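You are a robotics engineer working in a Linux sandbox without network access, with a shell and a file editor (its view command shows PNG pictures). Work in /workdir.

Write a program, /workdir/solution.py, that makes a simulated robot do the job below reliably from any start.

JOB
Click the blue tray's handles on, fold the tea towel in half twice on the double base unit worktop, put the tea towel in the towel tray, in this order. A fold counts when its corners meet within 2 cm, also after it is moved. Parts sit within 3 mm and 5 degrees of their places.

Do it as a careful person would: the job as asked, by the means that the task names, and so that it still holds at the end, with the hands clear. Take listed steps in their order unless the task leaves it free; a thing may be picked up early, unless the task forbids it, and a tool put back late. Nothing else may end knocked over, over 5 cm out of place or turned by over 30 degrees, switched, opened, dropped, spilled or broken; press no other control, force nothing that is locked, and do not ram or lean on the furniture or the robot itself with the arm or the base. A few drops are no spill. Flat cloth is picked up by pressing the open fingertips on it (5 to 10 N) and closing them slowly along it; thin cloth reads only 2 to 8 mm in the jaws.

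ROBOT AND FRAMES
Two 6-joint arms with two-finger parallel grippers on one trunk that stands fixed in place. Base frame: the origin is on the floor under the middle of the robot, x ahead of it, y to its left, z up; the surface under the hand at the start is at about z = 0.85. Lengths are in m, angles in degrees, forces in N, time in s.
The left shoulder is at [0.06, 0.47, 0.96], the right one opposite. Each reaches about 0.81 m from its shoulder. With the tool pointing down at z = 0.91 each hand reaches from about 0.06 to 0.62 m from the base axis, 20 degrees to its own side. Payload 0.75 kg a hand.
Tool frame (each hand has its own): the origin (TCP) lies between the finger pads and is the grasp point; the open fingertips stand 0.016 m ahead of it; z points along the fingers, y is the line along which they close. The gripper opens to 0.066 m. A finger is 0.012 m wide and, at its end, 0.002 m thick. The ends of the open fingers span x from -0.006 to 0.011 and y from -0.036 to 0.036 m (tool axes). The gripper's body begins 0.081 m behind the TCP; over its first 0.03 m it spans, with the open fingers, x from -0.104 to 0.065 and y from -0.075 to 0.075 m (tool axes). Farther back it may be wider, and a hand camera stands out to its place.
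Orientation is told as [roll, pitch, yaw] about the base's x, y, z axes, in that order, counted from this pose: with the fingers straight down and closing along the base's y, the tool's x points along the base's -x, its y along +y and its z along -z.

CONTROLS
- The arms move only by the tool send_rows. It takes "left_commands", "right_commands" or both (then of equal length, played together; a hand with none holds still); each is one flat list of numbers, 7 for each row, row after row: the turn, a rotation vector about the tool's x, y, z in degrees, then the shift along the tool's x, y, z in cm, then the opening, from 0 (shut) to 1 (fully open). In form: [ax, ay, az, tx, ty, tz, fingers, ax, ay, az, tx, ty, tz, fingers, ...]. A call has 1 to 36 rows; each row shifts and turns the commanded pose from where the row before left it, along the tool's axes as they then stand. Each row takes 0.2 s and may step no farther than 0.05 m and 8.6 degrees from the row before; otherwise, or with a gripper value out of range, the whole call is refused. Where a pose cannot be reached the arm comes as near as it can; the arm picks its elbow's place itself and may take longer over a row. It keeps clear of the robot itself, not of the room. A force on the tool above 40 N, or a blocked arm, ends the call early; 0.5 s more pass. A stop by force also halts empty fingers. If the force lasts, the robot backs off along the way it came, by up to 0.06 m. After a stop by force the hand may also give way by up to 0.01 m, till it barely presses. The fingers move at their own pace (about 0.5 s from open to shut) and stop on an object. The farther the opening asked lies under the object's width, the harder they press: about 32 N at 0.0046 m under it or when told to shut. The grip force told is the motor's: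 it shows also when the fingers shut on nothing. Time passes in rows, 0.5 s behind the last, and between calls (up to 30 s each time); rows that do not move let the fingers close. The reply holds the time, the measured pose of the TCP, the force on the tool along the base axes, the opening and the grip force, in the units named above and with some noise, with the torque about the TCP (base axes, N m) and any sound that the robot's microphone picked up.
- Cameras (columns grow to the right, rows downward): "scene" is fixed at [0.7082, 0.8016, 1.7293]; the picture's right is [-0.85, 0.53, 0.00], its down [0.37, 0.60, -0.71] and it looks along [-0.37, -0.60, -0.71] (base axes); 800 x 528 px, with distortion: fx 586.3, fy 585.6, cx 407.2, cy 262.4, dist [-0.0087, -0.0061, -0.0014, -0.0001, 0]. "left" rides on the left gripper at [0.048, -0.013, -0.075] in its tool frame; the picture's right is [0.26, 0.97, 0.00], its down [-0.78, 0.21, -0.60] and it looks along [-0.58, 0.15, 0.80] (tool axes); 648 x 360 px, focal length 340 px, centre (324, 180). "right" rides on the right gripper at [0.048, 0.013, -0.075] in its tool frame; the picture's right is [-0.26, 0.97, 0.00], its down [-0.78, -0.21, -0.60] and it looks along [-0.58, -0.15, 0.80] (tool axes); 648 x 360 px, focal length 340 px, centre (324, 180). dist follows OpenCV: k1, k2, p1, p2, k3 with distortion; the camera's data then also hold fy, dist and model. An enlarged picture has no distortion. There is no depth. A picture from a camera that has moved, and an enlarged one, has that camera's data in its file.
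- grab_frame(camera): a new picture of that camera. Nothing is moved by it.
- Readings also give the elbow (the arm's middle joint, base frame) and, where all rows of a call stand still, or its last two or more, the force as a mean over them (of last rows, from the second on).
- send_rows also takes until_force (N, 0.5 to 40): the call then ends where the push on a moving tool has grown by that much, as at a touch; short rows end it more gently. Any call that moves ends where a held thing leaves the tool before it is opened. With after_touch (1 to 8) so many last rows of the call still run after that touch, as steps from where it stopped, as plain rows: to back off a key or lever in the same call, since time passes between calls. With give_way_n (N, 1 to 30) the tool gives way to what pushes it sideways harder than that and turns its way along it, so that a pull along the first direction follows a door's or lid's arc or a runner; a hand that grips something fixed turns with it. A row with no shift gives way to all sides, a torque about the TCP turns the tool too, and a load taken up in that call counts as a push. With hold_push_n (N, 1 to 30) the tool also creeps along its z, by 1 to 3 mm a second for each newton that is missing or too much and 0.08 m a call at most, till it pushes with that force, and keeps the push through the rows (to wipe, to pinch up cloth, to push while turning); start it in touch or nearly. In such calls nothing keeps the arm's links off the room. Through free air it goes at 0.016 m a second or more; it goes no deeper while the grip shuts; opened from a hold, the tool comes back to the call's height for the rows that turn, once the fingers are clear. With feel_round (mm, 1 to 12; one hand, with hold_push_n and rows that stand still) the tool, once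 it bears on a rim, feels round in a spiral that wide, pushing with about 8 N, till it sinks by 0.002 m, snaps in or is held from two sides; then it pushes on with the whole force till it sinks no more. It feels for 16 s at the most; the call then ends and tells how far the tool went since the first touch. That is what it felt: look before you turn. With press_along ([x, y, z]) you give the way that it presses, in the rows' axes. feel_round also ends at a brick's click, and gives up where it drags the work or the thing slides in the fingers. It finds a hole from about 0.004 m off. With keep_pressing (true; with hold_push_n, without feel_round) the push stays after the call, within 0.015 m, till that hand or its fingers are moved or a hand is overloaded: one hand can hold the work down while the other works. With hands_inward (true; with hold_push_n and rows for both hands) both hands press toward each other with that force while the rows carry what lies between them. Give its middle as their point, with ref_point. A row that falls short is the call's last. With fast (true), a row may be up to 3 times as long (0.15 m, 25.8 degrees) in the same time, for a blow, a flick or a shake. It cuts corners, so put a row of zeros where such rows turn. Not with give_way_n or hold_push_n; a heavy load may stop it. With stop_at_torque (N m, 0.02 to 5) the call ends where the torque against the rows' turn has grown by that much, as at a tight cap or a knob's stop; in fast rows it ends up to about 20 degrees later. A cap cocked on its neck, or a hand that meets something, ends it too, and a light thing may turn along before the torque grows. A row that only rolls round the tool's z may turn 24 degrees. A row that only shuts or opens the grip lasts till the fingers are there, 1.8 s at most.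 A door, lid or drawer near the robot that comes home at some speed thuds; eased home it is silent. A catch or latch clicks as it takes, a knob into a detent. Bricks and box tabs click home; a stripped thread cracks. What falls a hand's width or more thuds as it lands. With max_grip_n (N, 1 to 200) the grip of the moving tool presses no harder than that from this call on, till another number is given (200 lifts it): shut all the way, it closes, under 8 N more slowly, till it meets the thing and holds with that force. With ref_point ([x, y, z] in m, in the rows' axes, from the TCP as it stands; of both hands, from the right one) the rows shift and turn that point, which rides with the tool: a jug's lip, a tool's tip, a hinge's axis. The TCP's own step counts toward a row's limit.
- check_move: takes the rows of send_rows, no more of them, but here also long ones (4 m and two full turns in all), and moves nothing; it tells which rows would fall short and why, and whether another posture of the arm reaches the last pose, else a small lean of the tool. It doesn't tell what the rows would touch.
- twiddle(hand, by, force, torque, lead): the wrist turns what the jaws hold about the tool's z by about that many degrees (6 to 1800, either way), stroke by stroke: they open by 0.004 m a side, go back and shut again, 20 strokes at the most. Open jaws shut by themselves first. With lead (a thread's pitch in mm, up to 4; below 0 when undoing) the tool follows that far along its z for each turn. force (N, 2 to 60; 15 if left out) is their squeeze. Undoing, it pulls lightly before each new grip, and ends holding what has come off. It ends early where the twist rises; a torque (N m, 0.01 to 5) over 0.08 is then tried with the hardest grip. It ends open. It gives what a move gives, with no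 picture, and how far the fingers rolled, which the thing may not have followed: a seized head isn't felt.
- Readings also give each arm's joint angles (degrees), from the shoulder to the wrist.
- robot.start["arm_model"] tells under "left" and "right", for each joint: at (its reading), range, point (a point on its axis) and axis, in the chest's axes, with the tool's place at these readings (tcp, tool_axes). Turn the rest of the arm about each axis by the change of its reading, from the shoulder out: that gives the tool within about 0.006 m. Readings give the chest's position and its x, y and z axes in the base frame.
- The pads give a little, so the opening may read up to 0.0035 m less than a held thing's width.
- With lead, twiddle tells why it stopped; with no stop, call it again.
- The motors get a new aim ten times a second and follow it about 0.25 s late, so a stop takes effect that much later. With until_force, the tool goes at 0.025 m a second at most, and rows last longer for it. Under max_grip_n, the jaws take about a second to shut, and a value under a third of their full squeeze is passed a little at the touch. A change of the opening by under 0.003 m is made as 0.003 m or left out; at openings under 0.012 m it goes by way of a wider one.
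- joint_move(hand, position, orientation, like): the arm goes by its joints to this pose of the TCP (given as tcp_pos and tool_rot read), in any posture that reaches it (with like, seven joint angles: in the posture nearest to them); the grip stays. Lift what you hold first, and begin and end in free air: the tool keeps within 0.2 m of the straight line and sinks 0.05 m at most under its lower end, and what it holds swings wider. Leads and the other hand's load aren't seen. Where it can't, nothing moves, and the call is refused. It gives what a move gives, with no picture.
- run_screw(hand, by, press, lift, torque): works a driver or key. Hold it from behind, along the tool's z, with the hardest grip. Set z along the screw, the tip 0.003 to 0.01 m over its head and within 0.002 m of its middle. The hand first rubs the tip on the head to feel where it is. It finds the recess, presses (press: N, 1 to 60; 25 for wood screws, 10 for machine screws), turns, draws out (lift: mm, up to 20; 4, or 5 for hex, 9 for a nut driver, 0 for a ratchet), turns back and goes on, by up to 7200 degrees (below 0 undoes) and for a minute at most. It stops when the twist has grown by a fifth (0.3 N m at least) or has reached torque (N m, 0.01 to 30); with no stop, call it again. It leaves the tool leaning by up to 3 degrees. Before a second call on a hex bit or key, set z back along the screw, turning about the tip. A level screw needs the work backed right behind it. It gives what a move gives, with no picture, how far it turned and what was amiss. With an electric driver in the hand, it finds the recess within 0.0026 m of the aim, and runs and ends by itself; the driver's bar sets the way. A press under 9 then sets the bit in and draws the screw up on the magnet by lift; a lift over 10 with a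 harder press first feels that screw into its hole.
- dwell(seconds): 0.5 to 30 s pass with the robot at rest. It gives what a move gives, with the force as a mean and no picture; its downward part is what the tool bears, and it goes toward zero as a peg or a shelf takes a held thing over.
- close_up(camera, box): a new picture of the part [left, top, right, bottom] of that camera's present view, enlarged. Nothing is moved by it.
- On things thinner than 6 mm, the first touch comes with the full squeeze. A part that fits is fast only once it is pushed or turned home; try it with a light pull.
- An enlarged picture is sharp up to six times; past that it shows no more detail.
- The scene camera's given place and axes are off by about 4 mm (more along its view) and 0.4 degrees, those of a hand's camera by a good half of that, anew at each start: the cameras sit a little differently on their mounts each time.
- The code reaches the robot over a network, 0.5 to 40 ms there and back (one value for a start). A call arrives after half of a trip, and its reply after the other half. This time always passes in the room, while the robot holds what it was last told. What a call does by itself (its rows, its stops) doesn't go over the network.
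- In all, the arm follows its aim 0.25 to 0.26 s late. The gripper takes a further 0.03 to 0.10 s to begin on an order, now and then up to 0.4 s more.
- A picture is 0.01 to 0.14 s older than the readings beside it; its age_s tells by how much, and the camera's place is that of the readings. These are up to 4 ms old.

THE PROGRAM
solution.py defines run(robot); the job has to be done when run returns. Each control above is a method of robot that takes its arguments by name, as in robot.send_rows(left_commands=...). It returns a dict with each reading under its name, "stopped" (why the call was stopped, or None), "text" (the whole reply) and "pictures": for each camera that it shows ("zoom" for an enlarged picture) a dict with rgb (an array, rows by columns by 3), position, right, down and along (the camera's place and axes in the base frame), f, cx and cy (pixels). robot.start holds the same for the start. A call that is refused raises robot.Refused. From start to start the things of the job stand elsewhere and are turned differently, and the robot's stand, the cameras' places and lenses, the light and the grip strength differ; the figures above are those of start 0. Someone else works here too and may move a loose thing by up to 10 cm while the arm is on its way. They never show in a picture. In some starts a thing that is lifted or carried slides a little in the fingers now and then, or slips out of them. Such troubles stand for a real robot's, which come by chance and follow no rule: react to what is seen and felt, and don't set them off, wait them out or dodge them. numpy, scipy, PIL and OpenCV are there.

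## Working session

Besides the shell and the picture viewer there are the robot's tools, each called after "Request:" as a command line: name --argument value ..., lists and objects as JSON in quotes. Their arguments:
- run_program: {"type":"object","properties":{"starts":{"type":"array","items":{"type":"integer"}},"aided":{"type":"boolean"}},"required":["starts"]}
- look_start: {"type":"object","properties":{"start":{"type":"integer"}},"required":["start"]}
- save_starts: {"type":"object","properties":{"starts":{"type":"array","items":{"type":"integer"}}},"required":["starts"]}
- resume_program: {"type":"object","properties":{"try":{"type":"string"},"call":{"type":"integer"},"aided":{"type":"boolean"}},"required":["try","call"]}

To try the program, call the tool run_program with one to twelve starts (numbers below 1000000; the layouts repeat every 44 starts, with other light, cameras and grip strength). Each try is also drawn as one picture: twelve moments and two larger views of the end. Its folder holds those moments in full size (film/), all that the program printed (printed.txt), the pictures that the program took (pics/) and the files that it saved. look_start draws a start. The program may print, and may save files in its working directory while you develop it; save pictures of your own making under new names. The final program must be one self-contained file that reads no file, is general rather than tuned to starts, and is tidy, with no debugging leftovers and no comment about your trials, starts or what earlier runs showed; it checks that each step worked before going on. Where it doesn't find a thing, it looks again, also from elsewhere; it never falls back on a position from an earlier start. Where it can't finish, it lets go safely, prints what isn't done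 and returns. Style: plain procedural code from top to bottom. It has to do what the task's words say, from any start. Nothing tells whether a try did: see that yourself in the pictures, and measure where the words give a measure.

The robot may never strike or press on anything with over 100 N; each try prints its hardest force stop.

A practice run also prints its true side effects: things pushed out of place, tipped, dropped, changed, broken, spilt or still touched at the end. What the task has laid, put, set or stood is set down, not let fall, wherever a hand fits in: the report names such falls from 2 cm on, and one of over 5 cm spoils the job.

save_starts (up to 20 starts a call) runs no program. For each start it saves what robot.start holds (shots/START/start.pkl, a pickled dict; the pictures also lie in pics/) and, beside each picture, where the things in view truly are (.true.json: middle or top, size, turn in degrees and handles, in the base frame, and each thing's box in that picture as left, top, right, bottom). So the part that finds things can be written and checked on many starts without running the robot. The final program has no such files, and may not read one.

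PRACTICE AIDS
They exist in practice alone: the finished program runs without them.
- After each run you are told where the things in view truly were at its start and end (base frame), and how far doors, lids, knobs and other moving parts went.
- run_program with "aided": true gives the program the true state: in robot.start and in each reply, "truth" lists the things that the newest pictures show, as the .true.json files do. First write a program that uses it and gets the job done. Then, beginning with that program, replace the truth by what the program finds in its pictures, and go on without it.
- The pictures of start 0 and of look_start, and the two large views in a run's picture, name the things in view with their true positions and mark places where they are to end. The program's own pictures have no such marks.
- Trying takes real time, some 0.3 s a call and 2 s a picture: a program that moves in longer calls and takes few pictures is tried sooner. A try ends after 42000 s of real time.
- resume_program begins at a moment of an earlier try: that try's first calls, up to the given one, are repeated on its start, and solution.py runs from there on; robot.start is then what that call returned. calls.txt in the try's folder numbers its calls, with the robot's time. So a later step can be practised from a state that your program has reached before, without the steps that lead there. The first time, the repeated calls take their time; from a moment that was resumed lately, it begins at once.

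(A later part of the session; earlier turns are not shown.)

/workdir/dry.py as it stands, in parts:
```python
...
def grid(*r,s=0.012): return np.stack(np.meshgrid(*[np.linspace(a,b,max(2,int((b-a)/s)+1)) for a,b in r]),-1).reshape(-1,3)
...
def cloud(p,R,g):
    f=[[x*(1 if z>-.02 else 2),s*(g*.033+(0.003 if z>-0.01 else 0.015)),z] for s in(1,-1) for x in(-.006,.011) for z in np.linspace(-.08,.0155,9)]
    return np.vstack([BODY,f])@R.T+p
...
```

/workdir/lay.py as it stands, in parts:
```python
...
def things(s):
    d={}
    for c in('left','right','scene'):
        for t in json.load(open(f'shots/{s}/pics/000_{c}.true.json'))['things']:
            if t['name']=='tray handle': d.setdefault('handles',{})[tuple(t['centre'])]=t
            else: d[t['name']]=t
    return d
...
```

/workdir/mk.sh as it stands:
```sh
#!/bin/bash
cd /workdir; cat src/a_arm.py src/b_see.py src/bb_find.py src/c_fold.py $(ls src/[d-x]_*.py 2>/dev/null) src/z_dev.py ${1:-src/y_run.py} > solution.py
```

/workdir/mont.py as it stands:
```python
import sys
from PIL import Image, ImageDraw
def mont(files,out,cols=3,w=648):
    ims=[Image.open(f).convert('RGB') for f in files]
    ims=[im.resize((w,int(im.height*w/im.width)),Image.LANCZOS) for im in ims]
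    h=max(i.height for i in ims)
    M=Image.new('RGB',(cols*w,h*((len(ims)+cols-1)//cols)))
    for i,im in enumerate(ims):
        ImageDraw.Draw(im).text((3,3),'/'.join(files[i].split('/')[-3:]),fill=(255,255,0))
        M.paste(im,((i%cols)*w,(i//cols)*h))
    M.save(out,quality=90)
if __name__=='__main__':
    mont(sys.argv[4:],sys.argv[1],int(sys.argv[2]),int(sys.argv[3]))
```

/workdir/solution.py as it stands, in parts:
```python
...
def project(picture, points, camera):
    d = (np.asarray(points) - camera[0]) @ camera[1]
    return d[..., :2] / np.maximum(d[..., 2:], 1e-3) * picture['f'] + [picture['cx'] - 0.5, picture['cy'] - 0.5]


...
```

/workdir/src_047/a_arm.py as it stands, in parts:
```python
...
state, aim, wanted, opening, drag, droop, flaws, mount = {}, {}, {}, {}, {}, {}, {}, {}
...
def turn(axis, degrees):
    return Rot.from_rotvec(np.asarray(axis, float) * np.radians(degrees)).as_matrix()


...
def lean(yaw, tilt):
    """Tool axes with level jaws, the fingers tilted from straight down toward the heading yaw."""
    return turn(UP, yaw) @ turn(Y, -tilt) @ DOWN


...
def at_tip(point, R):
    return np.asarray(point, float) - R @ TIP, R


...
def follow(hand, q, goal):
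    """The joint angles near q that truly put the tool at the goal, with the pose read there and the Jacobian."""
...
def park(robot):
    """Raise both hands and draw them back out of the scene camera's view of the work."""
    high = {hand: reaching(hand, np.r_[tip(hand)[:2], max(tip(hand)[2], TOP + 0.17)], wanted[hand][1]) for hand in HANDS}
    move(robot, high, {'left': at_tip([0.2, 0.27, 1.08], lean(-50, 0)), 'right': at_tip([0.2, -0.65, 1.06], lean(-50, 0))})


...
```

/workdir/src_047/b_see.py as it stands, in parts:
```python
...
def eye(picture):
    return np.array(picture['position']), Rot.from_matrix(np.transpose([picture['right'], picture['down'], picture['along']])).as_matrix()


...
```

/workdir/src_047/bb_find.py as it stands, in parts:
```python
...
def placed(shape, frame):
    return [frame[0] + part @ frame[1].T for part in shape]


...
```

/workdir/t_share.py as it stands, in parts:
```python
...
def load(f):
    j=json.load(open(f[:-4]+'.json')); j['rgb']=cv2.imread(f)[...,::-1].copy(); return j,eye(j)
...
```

View /workdir/runs/047_start4005/film.png

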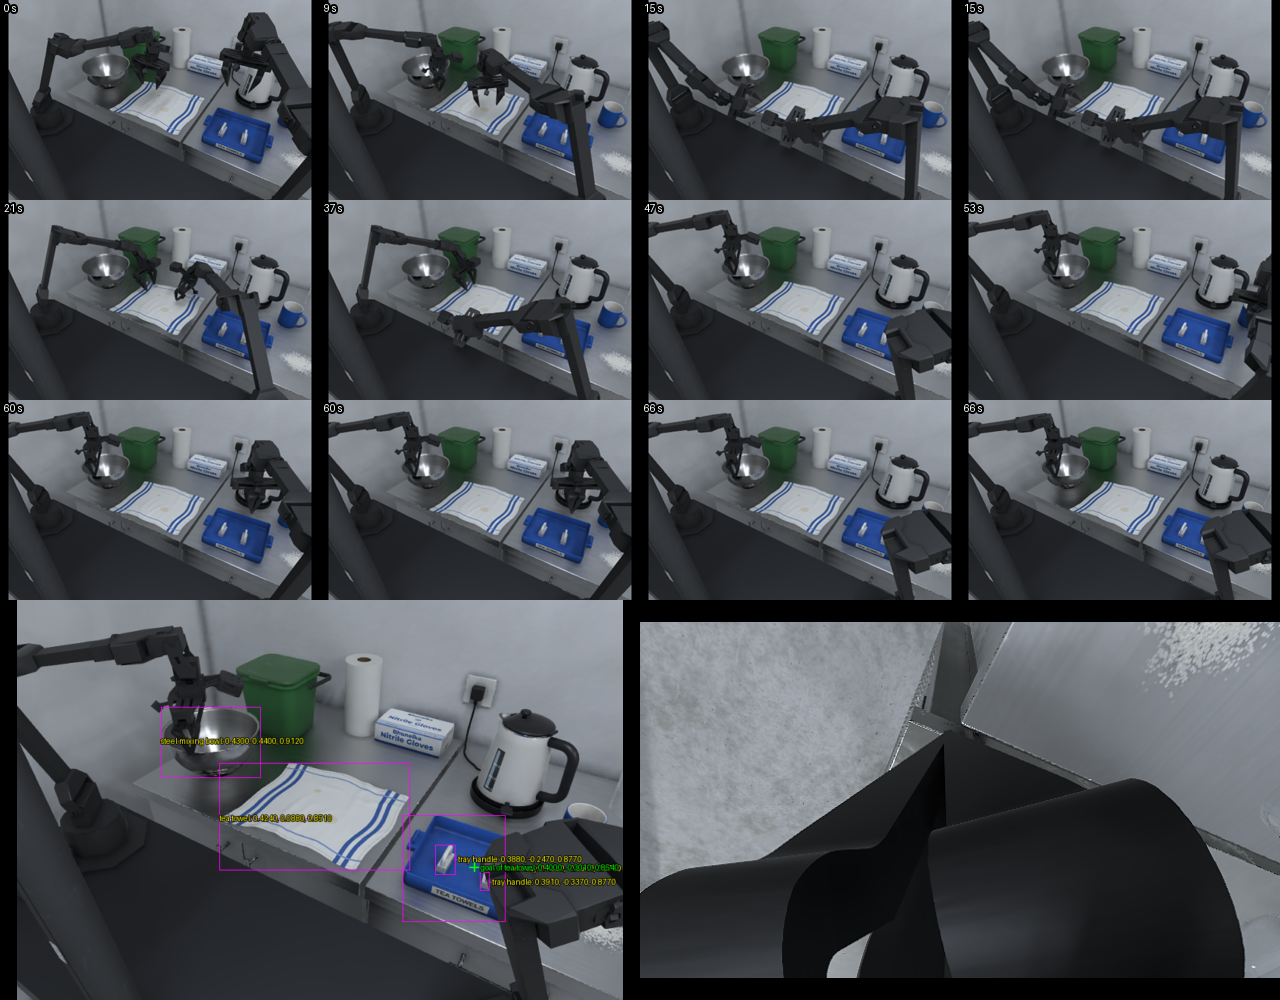

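```bash
cd /workdir && python - <<'EOF'
import json,glob,numpy as np
seen={}
for f in glob.glob('runs/*/pics/000_scene.json')+glob.glob('shots/*/pics/*scene.json'):
    j=json.load(open(f));s=f.split('/')[1].split('start')[-1];seen[int(s)]=j
print(len(seen),list(seen[4005].keys()))
print(seen[4005])
P=np.array([j['position'] for j in seen.values()]);m=np.median(P,0);print(m,P.std(0))
for s,j in sorted(seen.items()):
    d=np.linalg.norm(np.array(j['position'])-m)
    if d>0.2: print(s,np.round(j['position'],2),np.round(j['along'],2),round(j['f']))
EOF
python mont.py v/m.png 3 560 runs/047_start4005/pics/{003_zoom,005_zoom,039_zoom,040_zoom,042_right,045_right}.png
```

```text
206 ['position', 'right', 'down', 'along', 'f', 'cx', 'cy', 'fy', 'dist', 'model', 'age_s']
{'position': [-0.3127, -0.3684, 1.5258], 'right': [0.5213, -0.8534, 0.0], 'down': [-0.5181, -0.3165, -0.7946], 'along': [0.6781, 0.4143, -0.6071], 'f': 578.8, 'cx': 407.2, 'cy': 262.4, 'fy': 578.1, 'dist': [-0.0087, -0.0061, -0.0014, -0.0001, 0], 'model': 'radial', 'age_s': 0.049}
[ 0.645   -0.56915  1.7828 ] [0.31804719 0.70942714 0.133162  ]
0 [0.71 0.8  1.73] [-0.37 -0.6  -0.71] 586
1 [0.57 0.77 1.79] [-0.26 -0.58 -0.77] 526
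2 [0.83 0.65 1.87] [-0.43 -0.48 -0.77] 667
3 [0.79 0.73 1.77] [-0.33 -0.59 -0.74] 578
4 [ 0.09 -0.73  2.07] [ 0.22  0.52 -0.83] 708
5 [0.68 0.83 1.71] [-0.35 -0.63 -0.7 ] 567
7 [0.68 0.67 1.78] [-0.33 -0.62 -0.71] 686
8 [-0.16 -0.46  1.6 ] [ 0.54  0.48 -0.69] 708
9 [0.7  0.74 1.79] [-0.2  -0.6  -0.77] 509
10 [0.71 0.71 1.81] [-0.27 -0.56 -0.78] 546
11 [-0.13 -0.4   1.7 ] [ 0.5   0.42 -0.76] 674
12 [ 0.02 -0.63  2.13] [ 0.25  0.45 -0.86] 708
13 [0.5  0.62 1.88] [-0.16 -0.5  -0.85] 486
15 [-0.31 -0.36  1.56] [ 0.68  0.37 -0.63] 573
16 [ 0.56 -1.12  1.84] [-0.05  0.74 -0.68] 708
17 [ 0.71 -0.95  1.96] [-0.12  0.67 -0.73] 695
18 [ 0.72 -1.01  1.86] [-0.12  0.72 -0.68] 708
19 [0.71 0.76 1.79] [-0.33 -0.56 -0.76] 562
21 [0.82 0.65 1.79] [-0.36 -0.57 -0.74] 591
22 [ 0.7  -1.11  1.85] [-0.14  0.72 -0.68] 708
23 [0.81 0.68 1.85] [-0.31 -0.55 -0.78] 580
25 [ 0.6  -0.74  1.62] [-0.11  0.68 -0.72] 681
26 [ 0.5  -0.72  1.73] [-0.    0.62 -0.79] 540
27 [-0.26 -0.39  1.55] [ 0.68  0.4  -0.62] 708
28 [ 0.81 -0.73  1.6 ] [-0.27  0.7  -0.66] 578
29 [-0.13 -0.33  1.79] [ 0.46  0.32 -0.83] 662
30 [0.67 0.77 1.77] [-0.31 -0.59 -0.75] 557
31 [-0.33 -0.33  1.54] [ 0.7   0.36 -0.61] 584
32 [ 0.68 -0.88  1.56] [-0.12  0.75 -0.65] 574
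33 [ 0.61 -0.82  2.16] [-0.03  0.52 -0.85] 640
34 [0.51 0.73 1.83] [-0.21 -0.54 -0.81] 503
35 [ 0.71 -1.05  1.76] [-0.15  0.73 -0.67] 708
36 [ 0.52 -0.8   1.59] [-0.03  0.74 -0.67] 563
37 [0.76 0.77 1.74] [-0.26 -0.64 -0.72] 537
38 [ 0.42 -0.81  1.56] [ 0.05  0.73 -0.68] 640
40 [ 0.83 -0.61  1.85] [-0.33  0.47 -0.82] 518
41 [ 0.67 -0.84  1.63] [-0.13  0.69 -0.71] 662
42 [ 0.56 -1.1   1.86] [-0.04  0.73 -0.68] 708
43 [0.84 0.61 1.84] [-0.34 -0.53 -0.78] 578
44 [ 0.06 -0.36  1.85] [ 0.26  0.37 -0.89] 663
47 [-0.25 -0.4   1.54] [ 0.58  0.48 -0.66] 653
49 [ 0.62 -0.73  1.66] [-0.15  0.67 -0.72] 542
51 [0.72 0.6  1.83] [-0.31 -0.53 -0.79] 564
58 [ 0.57 -0.71  1.65] [-0.07  0.67 -0.73] 679
63 [ 0.68 -0.75  1.64] [-0.15  0.69 -0.71] 549
88 [ 0.7  -1.02  1.83] [-0.14  0.73 -0.66] 708
95 [ 0.72 -0.78  1.69] [-0.12  0.65 -0.75] 533
97 [ 0.63 -1.33  2.12] [-0.06  0.74 -0.67] 708
102 [ 0.69 -0.73  1.6 ] [-0.08  0.69 -0.72] 708
107 [0.41 0.8  1.76] [ 0.02 -0.62 -0.79] 443
109 [-0.26 -0.32  1.66] [ 0.61  0.32 -0.73] 594
121 [0.61 0.59 1.86] [-0.28 -0.56 -0.78] 672
123 [0.81 0.64 1.87] [-0.32 -0.51 -0.8 ] 612
132 [ 0.54 -0.75  1.62] [-0.06  0.71 -0.7 ] 559
135 [-0.04 -0.5   1.68] [ 0.38  0.53 -0.76] 669
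143 [0.49 0.77 1.74] [-0.07 -0.64 -0.76] 465
144 [0.66 0.69 1.85] [-0.33 -0.5  -0.8 ] 570
151 [ 0.61 -0.82  1.55] [-0.07  0.77 -0.64] 571
171 [ 0.6  -0.77  1.65] [-0.07  0.63 -0.77] 708
172 [ 0.65 -0.78  1.76] [-0.08  0.61 -0.79] 514
176 [ 0.79 -1.06  1.73] [-0.22  0.78 -0.59] 708
179 [0.54 0.81 1.76] [-0.24 -0.61 -0.76] 520
192 [0.7  0.78 1.86] [-0.19 -0.58 -0.79] 501
202 [ 0.5  -0.85  1.55] [-0.    0.74 -0.67] 648
205 [0.62 0.64 1.82] [-0.3  -0.54 -0.78] 548
220 [-0.26 -0.36  1.57] [ 0.59  0.4  -0.7 ] 597
239 [0.74 0.79 1.75] [-0.33 -0.6  -0.73] 563
241 [-0.22 -0.39  1.66] [ 0.54  0.44 -0.72] 696
264 [0.76 0.62 1.86] [-0.28 -0.52 -0.81] 552
287 [-0.12 -0.28  1.74] [ 0.51  0.27 -0.82] 708
290 [ 0.57 -0.8   1.64] [-0.03  0.7  -0.71] 556
308 [0.75 0.62 1.87] [-0.3  -0.5  -0.81] 569
324 [ 0.   -0.9   1.93] [ 0.28  0.61 -0.74] 708
333 [ 0.6  -0.76  1.59] [-0.12  0.7  -0.7 ] 679
335 [-0.16 -0.27  1.75] [ 0.55  0.28 -0.79] 708
341 [0.83 0.59 1.81] [-0.34 -0.55 -0.76] 584
348 [0.43 0.69 1.77] [-0.01 -0.62 -0.79] 445
352 [0.7  0.68 1.84] [-0.19 -0.55 -0.81] 508
363 [0.73 0.75 1.74] [-0.31 -0.61 -0.73] 578
381 [ 0.24 -0.66  1.81] [ 0.19  0.55 -0.82] 502
382 [0.78 0.67 1.82] [-0.29 -0.55 -0.78] 555
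396 [0.51 0.74 1.82] [-0.21 -0.55 -0.81] 506
425 [0.73 0.57 1.85] [-0.32 -0.57 -0.76] 641
431 [ 0.64 -0.73  1.62] [-0.14  0.64 -0.75] 683
440 [0.75 0.65 1.85] [-0.26 -0.53 -0.81] 540
444 [ 0.57 -1.08  1.76] [-0.06  0.78 -0.62] 708
456 [0.81 0.78 1.83] [-0.31 -0.59 -0.75] 560
479 [-0.04 -0.35  1.77] [ 0.44  0.31 -0.84] 708
484 [ 0.51 -0.79  1.57] [-0.03  0.75 -0.66] 572
493 [0.75 0.73 1.79] [-0.3  -0.58 -0.75] 554
600 [0.73 0.65 1.86] [-0.28 -0.52 -0.81] 547
611 [-0.05 -0.68  2.03] [ 0.34  0.44 -0.83] 708
622 [0.72 0.81 1.71] [-0.22 -0.67 -0.71] 523
633 [ 0.59 -0.96  1.97] [-0.05  0.66 -0.75] 708
645 [0.48 0.66 1.81] [-0.19 -0.57 -0.8 ] 493
656 [ 0.84 -0.85  1.61] [-0.3   0.71 -0.64] 543
706 [-0.1  -0.34  1.78] [ 0.47  0.35 -0.81] 679
711 [ 0.74 -1.2   1.69] [-0.13  0.81 -0.57] 708
718 [ 0.63 -0.72  1.62] [-0.13  0.66 -0.74] 708
720 [ 0.45 -0.77  1.71] [ 0.02  0.64 -0.77] 605
727 [0.71 0.78 1.79] [-0.2  -0.62 -0.75] 526
733 [ 0.59 -0.87  1.62] [-0.05  0.72 -0.69] 557
745 [0.69 0.74 1.85] [-0.24 -0.57 -0.79] 527
750 [0.66 0.78 1.81] [-0.26 -0.59 -0.76] 536
755 [0.41 0.56 1.87] [-0.08 -0.49 -0.87] 459
762 [0.74 0.77 1.91] [-0.21 -0.54 -0.81] 567
771 [ 0.49 -0.69  1.71] [-0.01  0.61 -0.79] 624
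780 [0.31 0.58 1.83] [ 0.03 -0.52 -0.85] 440
789 [0.51 0.78 1.82] [-0.06 -0.59 -0.8 ] 457
797 [ 0.66 -0.76  1.61] [-0.18  0.71 -0.68] 563
803 [0.87 0.61 1.82] [-0.34 -0.55 -0.76] 584
808 [ 0.73 -0.82  1.62] [-0.22  0.67 -0.71] 708
881 [-0.   -0.43  1.8 ] [ 0.32  0.44 -0.84] 685
887 [ 0.65 -1.06  1.92] [-0.05  0.69 -0.72] 708
894 [-0.54 -1.13  2.28] [ 0.46  0.52 -0.72] 708
900 [0.67 0.76 1.78] [-0.35 -0.56 -0.75] 569
905 [ 0.43 -0.7   1.67] [ 0.05  0.63 -0.77] 664
913 [ 0.63 -0.88  1.59] [-0.08  0.74 -0.67] 566
927 [ 0.71 -0.71  1.63] [-0.23  0.68 -0.7 ] 557
933 [ 0.63 -0.76  1.62] [-0.15  0.71 -0.69] 556
937 [0.56 0.62 1.88] [-0.13 -0.51 -0.85] 477
940 [0.67 0.8  1.85] [-0.28 -0.57 -0.77] 533
964 [0.69 0.6  1.85] [-0.32 -0.51 -0.8 ] 558
1001 [ 0.42 -0.74  1.76] [ 0.1   0.61 -0.78] 488
1002 [ 0.52 -0.73  1.67] [-0.04  0.67 -0.74] 547
1003 [ 0.69 -1.28  2.13] [-0.11  0.71 -0.69] 708
1004 [ 0.09 -0.64  2.15] [ 0.21  0.44 -0.87] 708
1005 [0.68 0.66 1.86] [-0.17 -0.53 -0.83] 501
1006 [0.61 0.78 1.78] [-0.3  -0.58 -0.76] 545
1007 [-0.28 -0.42  2.02] [ 0.51  0.32 -0.8 ] 708
1008 [ 0.64 -0.91  1.6 ] [-0.09  0.74 -0.67] 556
1009 [ 0.4  -0.61  1.86] [ 0.14  0.51 -0.85] 514
1010 [0.33 0.67 1.83] [-0.06 -0.55 -0.83] 442
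2024 [0.69 0.78 1.75] [-0.35 -0.58 -0.73] 586
2027 [0.77 0.66 1.83] [-0.28 -0.54 -0.79] 558
2030 [ 0.63 -0.73  1.64] [-0.15  0.69 -0.71] 553
2031 [ 0.85 -1.05  1.89] [-0.22  0.69 -0.7 ] 708
2033 [0.71 0.82 1.71] [-0.38 -0.62 -0.69] 585
2036 [0.68 0.75 1.79] [-0.32 -0.57 -0.76] 555
2038 [0.47 0.86 1.79] [-0.06 -0.62 -0.79] 481
2039 [0.74 0.64 1.82] [-0.3  -0.55 -0.78] 555
2040 [ 0.09 -0.89  2.  ] [ 0.25  0.56 -0.79] 708
2042 [0.67 0.69 1.84] [-0.33 -0.5  -0.8 ] 575
2045 [ 0.63 -0.78  1.68] [-0.14  0.66 -0.73] 530
2047 [ 0.83 -0.85  2.  ] [-0.25  0.55 -0.79] 708
2048 [ 0.8  -1.07  1.71] [-0.24  0.8  -0.54] 708
2051 [0.61 0.64 1.89] [-0.15 -0.53 -0.84] 491
2054 [0.55 0.68 1.86] [-0.17 -0.52 -0.84] 500
2057 [ 0.7  -0.88  1.58] [-0.15  0.74 -0.65] 566
2059 [-0.33 -0.57  1.86] [ 0.55  0.45 -0.7 ] 708
2065 [ 0.56 -0.77  1.73] [-0.03  0.62 -0.78] 603
2078 [0.77 0.8  1.7 ] [-0.28 -0.66 -0.7 ] 552
2090 [ 0.78 -0.79  1.66] [-0.19  0.65 -0.74] 708
2091 [0.82 0.71 1.82] [-0.32 -0.58 -0.75] 584
2095 [-0.22 -0.36  1.62] [ 0.65  0.33 -0.68] 661
2100 [0.86 0.71 1.69] [-0.31 -0.67 -0.68] 573
2103 [ 0.53 -0.73  1.63] [-0.05  0.64 -0.77] 680
2108 [ 0.39 -0.91  1.58] [ 0.02  0.74 -0.67] 558
2111 [0.64 0.63 1.87] [-0.22 -0.52 -0.83] 514
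2113 [-0.26 -0.41  1.58] [ 0.58  0.49 -0.66] 686
3000 [ 0.72 -1.31  2.17] [-0.12  0.7  -0.7 ] 708
3001 [ 0.82 -0.43  1.87] [-0.35  0.33 -0.88] 523
3002 [0.38 0.82 1.74] [-0.11 -0.63 -0.77] 472
3003 [0.81 0.76 1.71] [-0.32 -0.65 -0.69] 560
3004 [0.73 0.69 1.82] [-0.28 -0.55 -0.78] 543
3005 [0.62 0.73 1.78] [-0.19 -0.6  -0.77] 501
3007 [ 0.15 -0.66  1.73] [ 0.23  0.57 -0.79] 628
3008 [ 0.74 -0.74  1.72] [-0.22  0.58 -0.78] 703
3010 [0.72 0.71 1.81] [-0.22 -0.58 -0.78] 518
3011 [ 0.54 -0.77  1.62] [-0.    0.71 -0.7 ] 559
4001 [-0.19 -0.68  1.97] [ 0.46  0.46 -0.76] 708
4002 [-0.28 -0.37  1.62] [ 0.63  0.36 -0.69] 583
4003 [ 0.65 -0.86  1.58] [-0.11  0.75 -0.65] 564
4004 [ 0.75 -1.07  1.74] [-0.19  0.78 -0.6 ] 708
4005 [-0.31 -0.37  1.53] [ 0.68  0.41 -0.61] 579
4007 [ 0.34 -0.73  1.63] [ 0.12  0.68 -0.72] 624
4009 [ 0.44 -1.14  1.7 ] [ 0.04  0.81 -0.58] 708
4010 [ 0.77 -0.67  2.14] [-0.24  0.49 -0.84] 673
4011 [ 0.41 -0.64  1.83] [ 0.14  0.47 -0.87] 599
```

View /workdir/v/m.png

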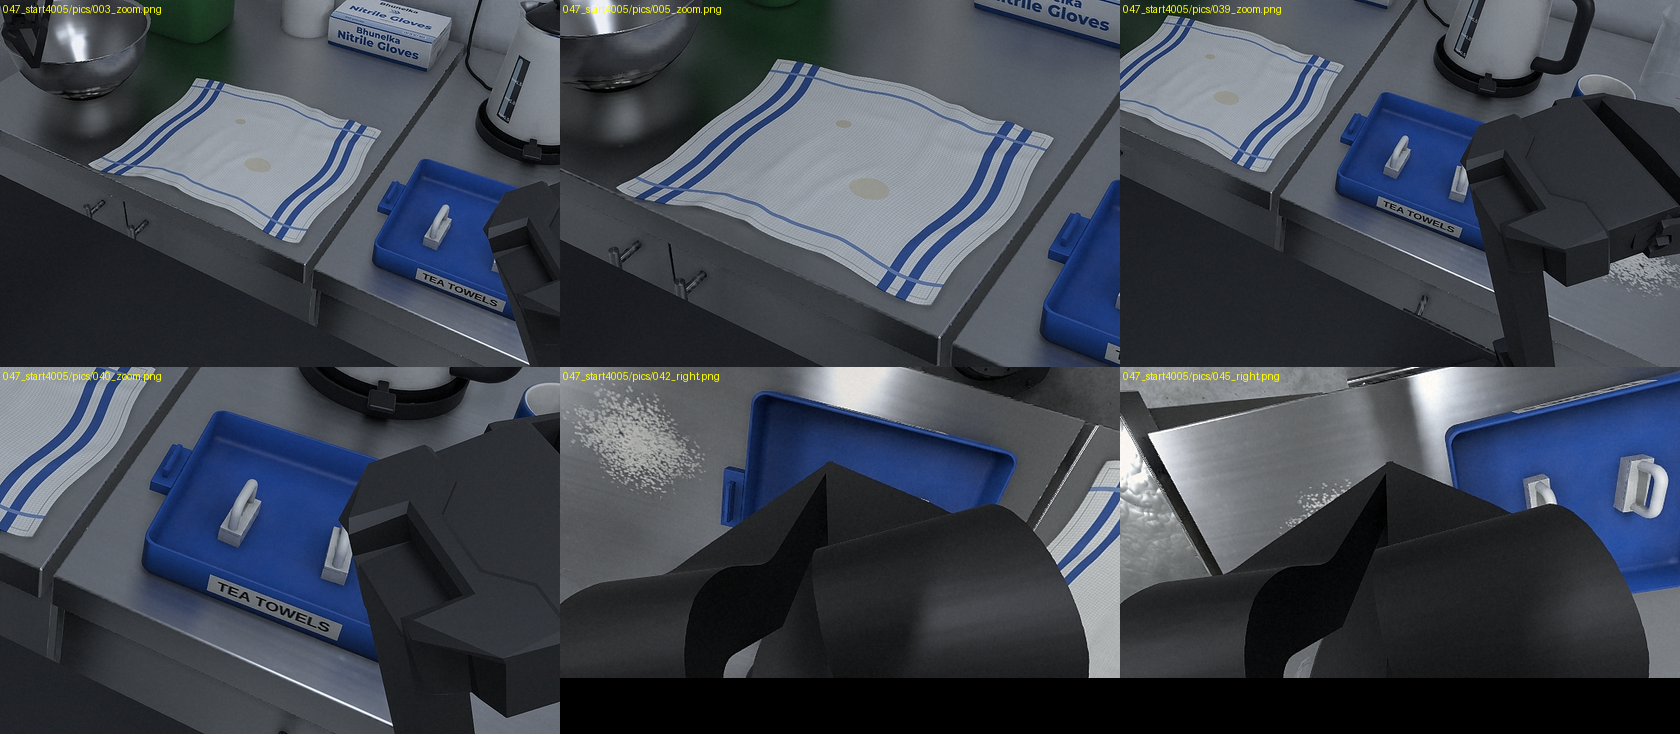

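```bash
cd /workdir && cat t_park.py; python - <<'EOF'
import pickle,numpy as np
s=pickle.load(open('shots/0/start.pkl','rb'))
for k,v in s['arm_model']['right'].items(): print(k,v)
EOF
python mont.py v/m.png 4 420 runs/047_start4002/pics/039_zoom.png runs/046_start2113/k0{19,20}_*.png runs/046_start2095/k0{19,20}_*.png runs/047_start4001/pics/039_zoom.png runs/047_start4005/pics/000_right.png runs/047_start4005/pics/000_scene.png
```

```text
import pickle,numpy as np,solution as S,dry,lay
from scipy.spatial import cKDTree
D=[]
for s in range(44):
    st=pickle.load(open(f'shots/{s}/start.pkl','rb'));d=lay.things(s);tr=d['towel tray'];w=d['double base unit worktop']['top']
    tray=np.r_[tr['centre'][:2],.85],S.turn(S.UP,tr['yaw']);c=np.array(d['tea towel']['own_corners'])
    T=S.placed([dry.grid((-.138,.138),(-.105,.105),(0.04,.04),s=.02)],tray)[0]
    W=dry.grid((w[0]-.375,w[0]+.03),(c[:,1].mean()-.2,c[:,1].mean()+.19),(.85,.85),s=.02)
    cam=np.array(st['pictures']['scene']['position']);D.append((s,cam,cKDTree(S.shadow(T,cam)),cKDTree(S.shadow(W,cam))))
print(sorted([tuple(np.round(d[1],1).tolist()) for d in D if d[1][0]<0.45]))
S.state.update(st)
for h in S.HANDS: S.flaws[h]=np.zeros(15)
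def body(h,P):
    q=np.array([0,-10,0,100,0,90,0.])
    for _ in range(3): q=S.follow(h,q,P)[0]
    m=S.state['arm_model'][h];R,t,pts=np.eye(3),np.zeros(3),[]
    for a,p,q0,qi in zip(np.array(m['axis']),np.array(m['point']),m['at'],q):
        if a.any():
            pts.append(R@p+t+S.state['chest position']);Ri=S.turn(a/np.linalg.norm(a),qi-q0);t,R=t+R@(p-Ri@p),R@Ri
    L=np.vstack([np.linspace(a,b,12) for a,b in zip(pts,pts[1:])])
    L=np.vstack([L+o for o in np.vstack([np.eye(3),-np.eye(3)])*.035])
    return np.vstack([L,dry.cloud(*P,1)]),q
for h,p,yaw,tilt in [('right',[0.22,-0.5,1.1],10,0),('right',[0.2,-0.27,1.08],50,0),('right',[0.15,-0.3,1.0],60,0),('right',[0.12,-0.25,1.0],75,0),('right',[0.1,-0.25,1.0],80,0),('right',[0.15,-0.65,1.05],-60,0),('right',[0.2,-0.65,1.05],-50,0),('right',[0.22,-0.5,1.02],-10,0),('left',[0.2,0.27,1.08],-50,0),('left',[0.15,0.25,1.02],-70,0)]:
    B,q=body(h,S.at_tip(p,S.lean(yaw,tilt)))
    r=np.array([[ (cKDTree(S.shadow(B,cam)).query(t.data)[0]<0.02).mean() for t in (T,W)] for s,cam,T,W in D])
    print(h,p,yaw,np.round(q),'tray',np.sort(r[:,0])[::-1][:5].round(2),'towel',np.sort(r[:,1])[::-1][:5].round(2))
at [16.19, -0.72, 0.0, 84.26, -0.1, 97.45, 16.07]
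range [[-175.0, 175.0], [-104.0, 70.0], [0.0, 0.0], [2.0, 178.0], [-175.0, 175.0], [-105.0, 126.0], [-175.0, 175.0]]
point [[0.06, -0.47, -0.048], [0.06, -0.47, 0.0], [0.06, -0.47, 0.0], [0.1136, -0.4544, 0.3007], [0.3044, -0.399, 0.3232], [0.3999, -0.3713, 0.3344], [0.3982, -0.372, 0.2297]]
axis [[0.0, 0.0, 1.0], [-0.2788, 0.9604, 0.0], [0.0, 0.0, 0.0], [-0.2788, 0.9604, 0.0], [0.9543, 0.277, 0.1124], [-0.2786, 0.9604, -0.0017], [-0.0162, -0.0064, -0.9998]]
slides [False, False, False, False, False, False, False]
tcp [0.3967, -0.3726, 0.1347]
tool_axes [[-0.9999, -0.001, 0.0154], [-0.0011, 1.0, -0.0064], [-0.0154, -0.0064, -0.9999]]Traceback (most recent call last):
  File "/workdir/mont.py", line 13, in <module>
    mont(sys.argv[4:],sys.argv[1],int(sys.argv[2]),int(sys.argv[3]))
    ~~~~^^^^^^^^^^^^^^^^^^^^^^^^^^^^^^^^^^^^^^^^^^^^^^^^^^^^^^^^^^^^
  File "/workdir/mont.py", line 4, in mont
    ims=[Image.open(f).convert('RGB') for f in files]
         ~~~~~~~~~~^^^
    fp = builtins.open(filename, "rb")
FileNotFoundError: [Errno 2] No such file or directory: 'runs/047_start4002/pics/039_zoom.png'
```

View /workdir/v/m.png

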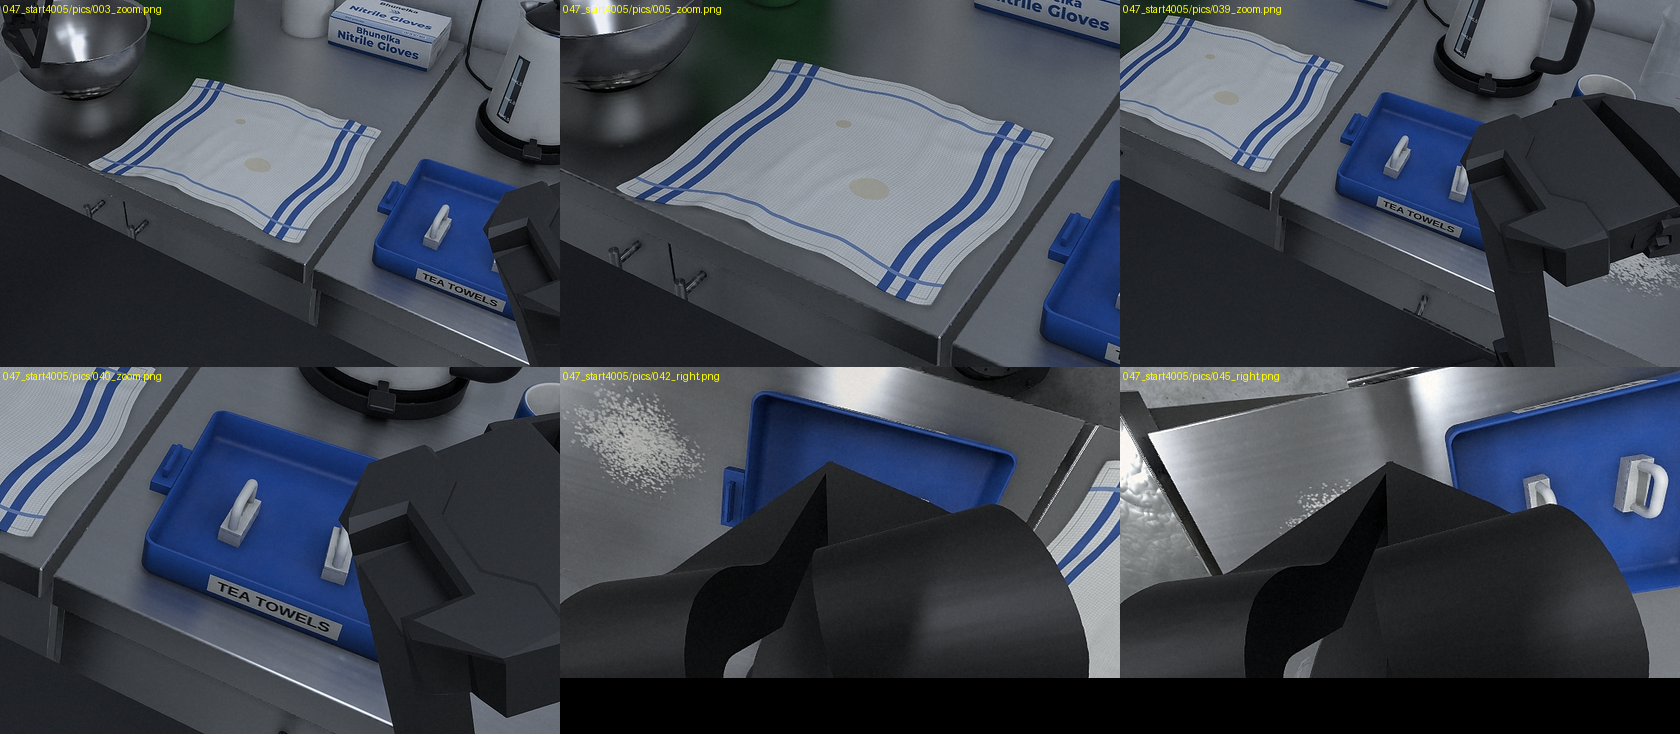

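```bash
cd /workdir && ./mk.sh && cat > t_park2.py <<'EOF'
import pickle,json,glob,numpy as np,solution as S,dry,lay
from scipy.spatial import cKDTree
seen={}
for f in glob.glob('runs/*/pics/000_scene.json')+glob.glob('shots/*/pics/*scene.json'):
    seen[int(f.split('/')[1].split('start')[-1])]=np.array(json.load(open(f))['position'])
D=[]
for s,cam in sorted(seen.items()):
    d=lay.things(s%44);tr=d['towel tray'];w=d['double base unit worktop']['top']
    tray=np.r_[tr['centre'][:2],.85],S.turn(S.UP,tr['yaw']);c=np.array(d['tea towel']['own_corners'])
    T=S.placed([dry.grid((-.138,.138),(-.105,.105),(0.04,.04),s=.02)],tray)[0]
    W=dry.grid((w[0]-.375,w[0]+.03),(c[:,1].mean()-.2,c[:,1].mean()+.19),(.85,.85),s=.02)
    D.append((s,cam,T,W))
S.state.update(pickle.load(open('shots/0/start.pkl','rb')))
for h in S.HANDS: S.flaws[h]=np.zeros(15)
def body(h,P):
    q=np.array([0,-10,0,100,0,90,0.])
    for _ in range(3): q=S.follow(h,q,P)[0]
    m=S.state['arm_model'][h];R,t,pts=np.eye(3),np.zeros(3),[]
    for a,p,q0,qi in zip(np.array(m['axis']),np.array(m['point']),m['at'],q):
        if a.any():
            pts.append(R@p+t+S.state['chest position']);Ri=S.turn(a/np.linalg.norm(a),qi-q0);t,R=t+R@(p-Ri@p),R@Ri
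    L=np.vstack([np.linspace(a,b,12) for a,b in zip(pts,pts[1:])]);C=dry.cloud(*P,1)[::5]
    return np.vstack([L,C]),np.r_[[0.055]*len(L),[0.015]*len(C)],q,pts
def hidden(B,r,cam,P):
    u=P-cam;u/=np.linalg.norm(u,axis=1,keepdims=True);b=B-cam
    return ((np.linalg.norm(np.cross(b[None],u[:,None]),axis=2)<r).any(1)).mean()
if __name__=='__main__':
    C=[([0.2,-0.65,1.06],-50),([0.3,-0.72,1.06],-46),([0.36,-0.68,1.1],-35),([0.2,-0.8,1.06],-67),([0.1,-0.8,1.06],-83),([0.25,-0.62,1.1],-38),([0.33,-0.62,1.1],-29),([0.22,-0.5,1.1],-10),([0.12,-0.7,1.06],-75),([0.28,-0.78,1.1],-55)]
    R=[]
    for p,yaw in C:
        B,r,q,pts=body('right',S.at_tip(p,S.lean(yaw,0)))
        x=np.array([[hidden(B,r,cam,t) for t in (T,W)] for s,cam,T,W in D]);R.append(x)
        o=np.argsort(-x[:,0])[:6]
        print(p,yaw,np.round(q),'elbow',pts[2].round(2),'n>0.05',(x>0.05).sum(0),'tray',[(D[i][0],round(float(x[i,0]),2)) for i in o],'towel',np.sort(x[:,1])[::-1][:3].round(2))
    R=np.array(R);np.save('/tmp/park.npy',R)
    for i in np.nonzero(R[0,:,0]>0.03)[0]: print(D[i][0],D[i][1].round(2),R[:,i,0].round(2))
EOF
python t_park2.py
```

```text
[0.2, -0.65, 1.06] -50 [-52. -24.   0. 111.  -0.  93.  -2.] elbow [ 0.02 -0.42  1.26] n>0.05 [16  0] tray [(27, 0.6), (4002, 0.43), (2113, 0.4), (894, 0.39), (15, 0.36), (47, 0.32)] towel [0.01 0.   0.  ]
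[0.3, -0.72, 1.06] -46 [-46.  -2.   0.  89.  -0.  93.  -0.] elbow [ 0.1  -0.51  1.26] n>0.05 [7 0] tray [(894, 0.38), (324, 0.27), (4001, 0.13), (4009, 0.1), (2108, 0.08), (27, 0.07)] towel [0. 0. 0.]
[0.36, -0.68, 1.1] -35 [-35.   3.   0.  75.  -0. 101.  -0.] elbow [ 0.12 -0.51  1.26] n>0.05 [17  2] tray [(2108, 0.78), (4009, 0.73), (324, 0.6), (894, 0.42), (2040, 0.33), (38, 0.29)] towel [0.2  0.19 0.  ]
[0.2, -0.8, 1.06] -67 [-67.   1.   0.  86.  -0.  93.  -0.] elbow [ 0.08 -0.53  1.26] n>0.05 [1 0] tray [(894, 0.19), (4001, 0.03), (27, 0.01), (4002, 0.01), (4, 0.0), (0, 0.0)] towel [0. 0. 0.]
[0.1, -0.8, 1.06] -83 [-83.  -4.   0.  92.  -0.  92.  -0.] elbow [ 0.06 -0.51  1.26] n>0.05 [1 0] tray [(894, 0.17), (27, 0.05), (4002, 0.01), (0, 0.0), (4, 0.0), (5, 0.0)] towel [0. 0. 0.]
[0.25, -0.62, 1.1] -38 [-38. -20.   0. 100.  -0. 100.  -0.] elbow [ 0.02 -0.44  1.26] n>0.05 [20  0] tray [(324, 0.68), (894, 0.58), (27, 0.44), (2040, 0.31), (4001, 0.3), (4002, 0.29)] towel [0. 0. 0.]
[0.33, -0.62, 1.1] -29 [-29.  -8.   0.  88.  -0. 100.  -0.] elbow [ 0.08 -0.48  1.27] n>0.05 [28  2] tray [(324, 0.75), (4009, 0.66), (2108, 0.64), (894, 0.59), (2040, 0.55), (4001, 0.39)] towel [0.23 0.21 0.01]
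[0.22, -0.5, 1.1] -10 [-11. -35.   0. 110.  -0. 105.  -1.] elbow [-0.06 -0.45  1.24] n>0.05 [25  1] tray [(324, 0.84), (894, 0.74), (4001, 0.66), (3007, 0.64), (2040, 0.61), (381, 0.4)] towel [0.06 0.05 0.  ]
[0.12, -0.7, 1.06] -75 [-75. -22.   0. 109.  -0.  93.  -0.] elbow [ 0.05 -0.41  1.26] n>0.05 [14  0] tray [(27, 0.64), (4002, 0.48), (2113, 0.46), (15, 0.36), (241, 0.34), (8, 0.34)] towel [0.02 0.   0.  ]
[0.28, -0.78, 1.1] -55 [-55.   6.   0.  72.  -0. 102.   0.] elbow [ 0.11 -0.54  1.25] n>0.05 [3 0] tray [(894, 0.19), (324, 0.13), (4001, 0.06), (27, 0.01), (2040, 0.01), (4, 0.0)] towel [0. 0. 0.]
8 [-0.16 -0.46  1.6 ] [0.22 0.   0.   0.   0.   0.18 0.08 0.14 0.34 0.  ]
15 [-0.31 -0.36  1.56] [0.36 0.   0.   0.   0.   0.2  0.04 0.07 0.36 0.  ]
27 [-0.26 -0.39  1.55] [0.6  0.07 0.06 0.01 0.05 0.44 0.21 0.28 0.64 0.01]
31 [-0.33 -0.33  1.54] [0.21 0.   0.   0.   0.   0.09 0.01 0.   0.22 0.  ]
47 [-0.25 -0.4   1.54] [0.32 0.   0.   0.   0.   0.14 0.   0.   0.32 0.  ]
109 [-0.26 -0.32  1.66] [0.14 0.   0.   0.   0.   0.05 0.   0.   0.21 0.  ]
220 [-0.26 -0.36  1.57] [0.17 0.   0.   0.   0.   0.03 0.   0.   0.19 0.  ]
241 [-0.22 -0.39  1.66] [0.23 0.01 0.01 0.   0.   0.18 0.1  0.16 0.34 0.  ]
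324 [ 0.   -0.9   1.93] [0.18 0.27 0.6  0.   0.   0.68 0.75 0.84 0.   0.13]
894 [-0.54 -1.13  2.28] [0.39 0.38 0.42 0.19 0.17 0.58 0.59 0.74 0.29 0.19]
2059 [-0.33 -0.57  1.86] [0.16 0.   0.   0.   0.   0.16 0.09 0.24 0.22 0.  ]
2095 [-0.22 -0.36  1.62] [0.16 0.01 0.01 0.   0.   0.12 0.06 0.14 0.29 0.  ]
2113 [-0.26 -0.41  1.58] [0.4  0.   0.   0.   0.   0.24 0.03 0.1  0.46 0.  ]
4001 [-0.19 -0.68  1.97] [0.1  0.13 0.26 0.03 0.   0.3  0.39 0.66 0.01 0.06]
4002 [-0.28 -0.37  1.62] [0.43 0.03 0.03 0.01 0.01 0.29 0.12 0.17 0.48 0.  ]
4005 [-0.31 -0.37  1.53] [0.28 0.   0.   0.   0.   0.14 0.   0.03 0.27 0.  ]
```

```bash
cd /workdir && cat > /tmp/pv.py <<'EOF'
import sys,json,glob,numpy as np,cv2
sys.path.insert(0,'/workdir')
import solution as S
out=[]
for s in (3002,1010,2038,894,3000,2100):
    f=sorted(glob.glob('/workdir/runs/*_start%d/pics/000_scene.json'%s))[-1];j=json.load(open(f));im=cv2.imread(f[:-4]+'png');im=cv2.convertScaleAbs(im,alpha=1.4)
    for p,c in (([0.2,-0.65],(0,255,0)),([0.17,-0.82],(0,0,255))):
        a=S.project(j,[p+[0.85],p+[1.06],p+[1.3]],S.eye(j)).astype(int)
        cv2.line(im,tuple(a[0]),tuple(a[1]),c,1);cv2.line(im,tuple(a[1]),tuple(a[2]),c,3)
    cv2.imwrite('/tmp/p%d.png'%s,im)
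EOF
python /tmp/pv.py && python mont.py v/m.png 3 640 /tmp/p{3002,1010,2038,894,3000,2100}.png
```

```text
(no output)
```

View /workdir/v/m.png

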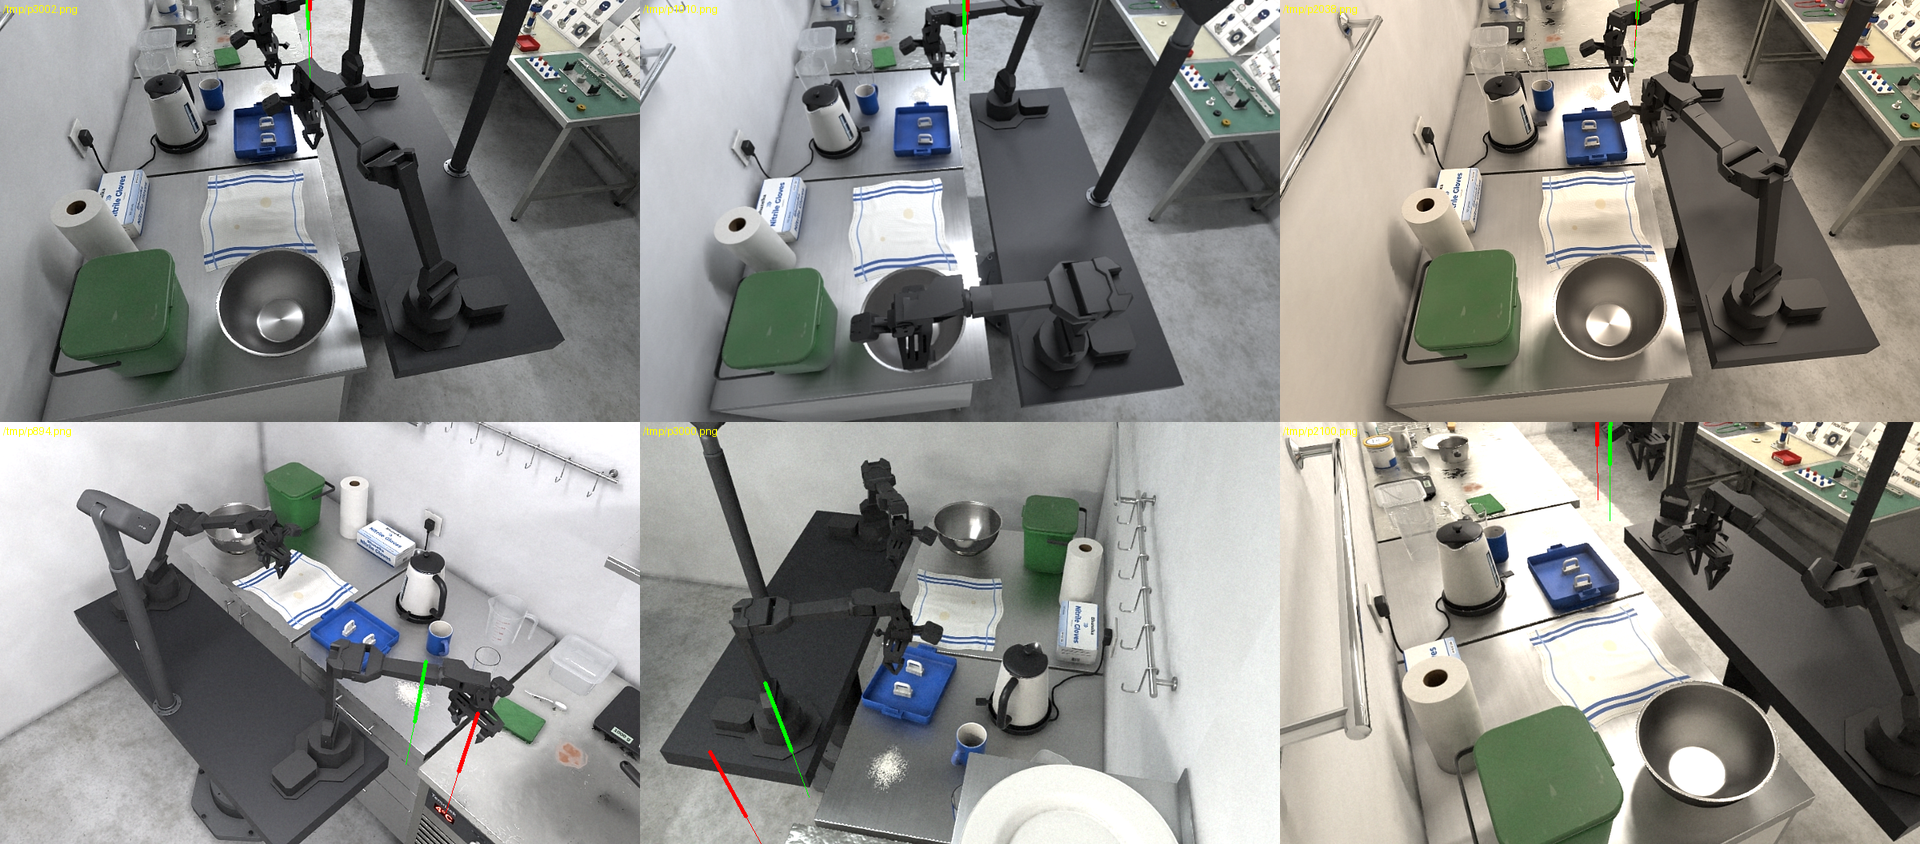

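```bash
cd /workdir && cat > /tmp/pv.py <<'EOF'
import sys,json,glob,pickle,numpy as np,cv2
sys.path.insert(0,'/workdir')
import solution as S
seen={}
for f in glob.glob('/workdir/runs/*/pics/000_scene.json')+glob.glob('/workdir/shots/*/pics/*scene.json'):
    seen[int(f.split('/')[3].split('start')[-1])]=f
T=[]
for s,f in sorted(seen.items()):
    j=json.load(open(f));u=S.project(j,[0.3,-0.9,0.9],S.eye(j))
    if not(30<u[0]<770 and 25<u[1]<500): continue
    im=cv2.imread(f[:-4]+'png');im=cv2.convertScaleAbs(im,alpha=130/np.mean(im))
    a=S.project(j,[[0.2,-0.82,z] for z in (.85,1.06,1.3)],S.eye(j)).astype(int)
    cv2.line(im,tuple(a[0]),tuple(a[1]),(0,0,255),1);cv2.line(im,tuple(a[1]),tuple(a[2]),(0,0,255),2)
    im=cv2.copyMakeBorder(im,150,150,150,150,0);x,y=u.astype(int)+150
    c=cv2.resize(im[y-110:y+80,x-120:x+120],(200,158));cv2.putText(c,'%d/%d'%(s,s%44),(2,12),0,.45,(0,255,255));T.append((s%44,c))
T=[c for _,c in sorted(T,key=lambda t:t[0])];print(len(T))
T+=[T[0]*0]*(-len(T)%9)
cv2.imwrite('/workdir/v/m.png',np.vstack([np.hstack(T[i:i+9]) for i in range(0,len(T),9)]))
P=np.array([pickle.load(open(f,'rb'))['right_tcp_pos'] for f in glob.glob('/workdir/shots/*/start.pkl')]);print(P.min(0),P.max(0))
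EOF
python /tmp/pv.py
```

```text
71
[ 0.2626 -0.4605  1.0641] [ 0.4274 -0.2093  1.1879]
```

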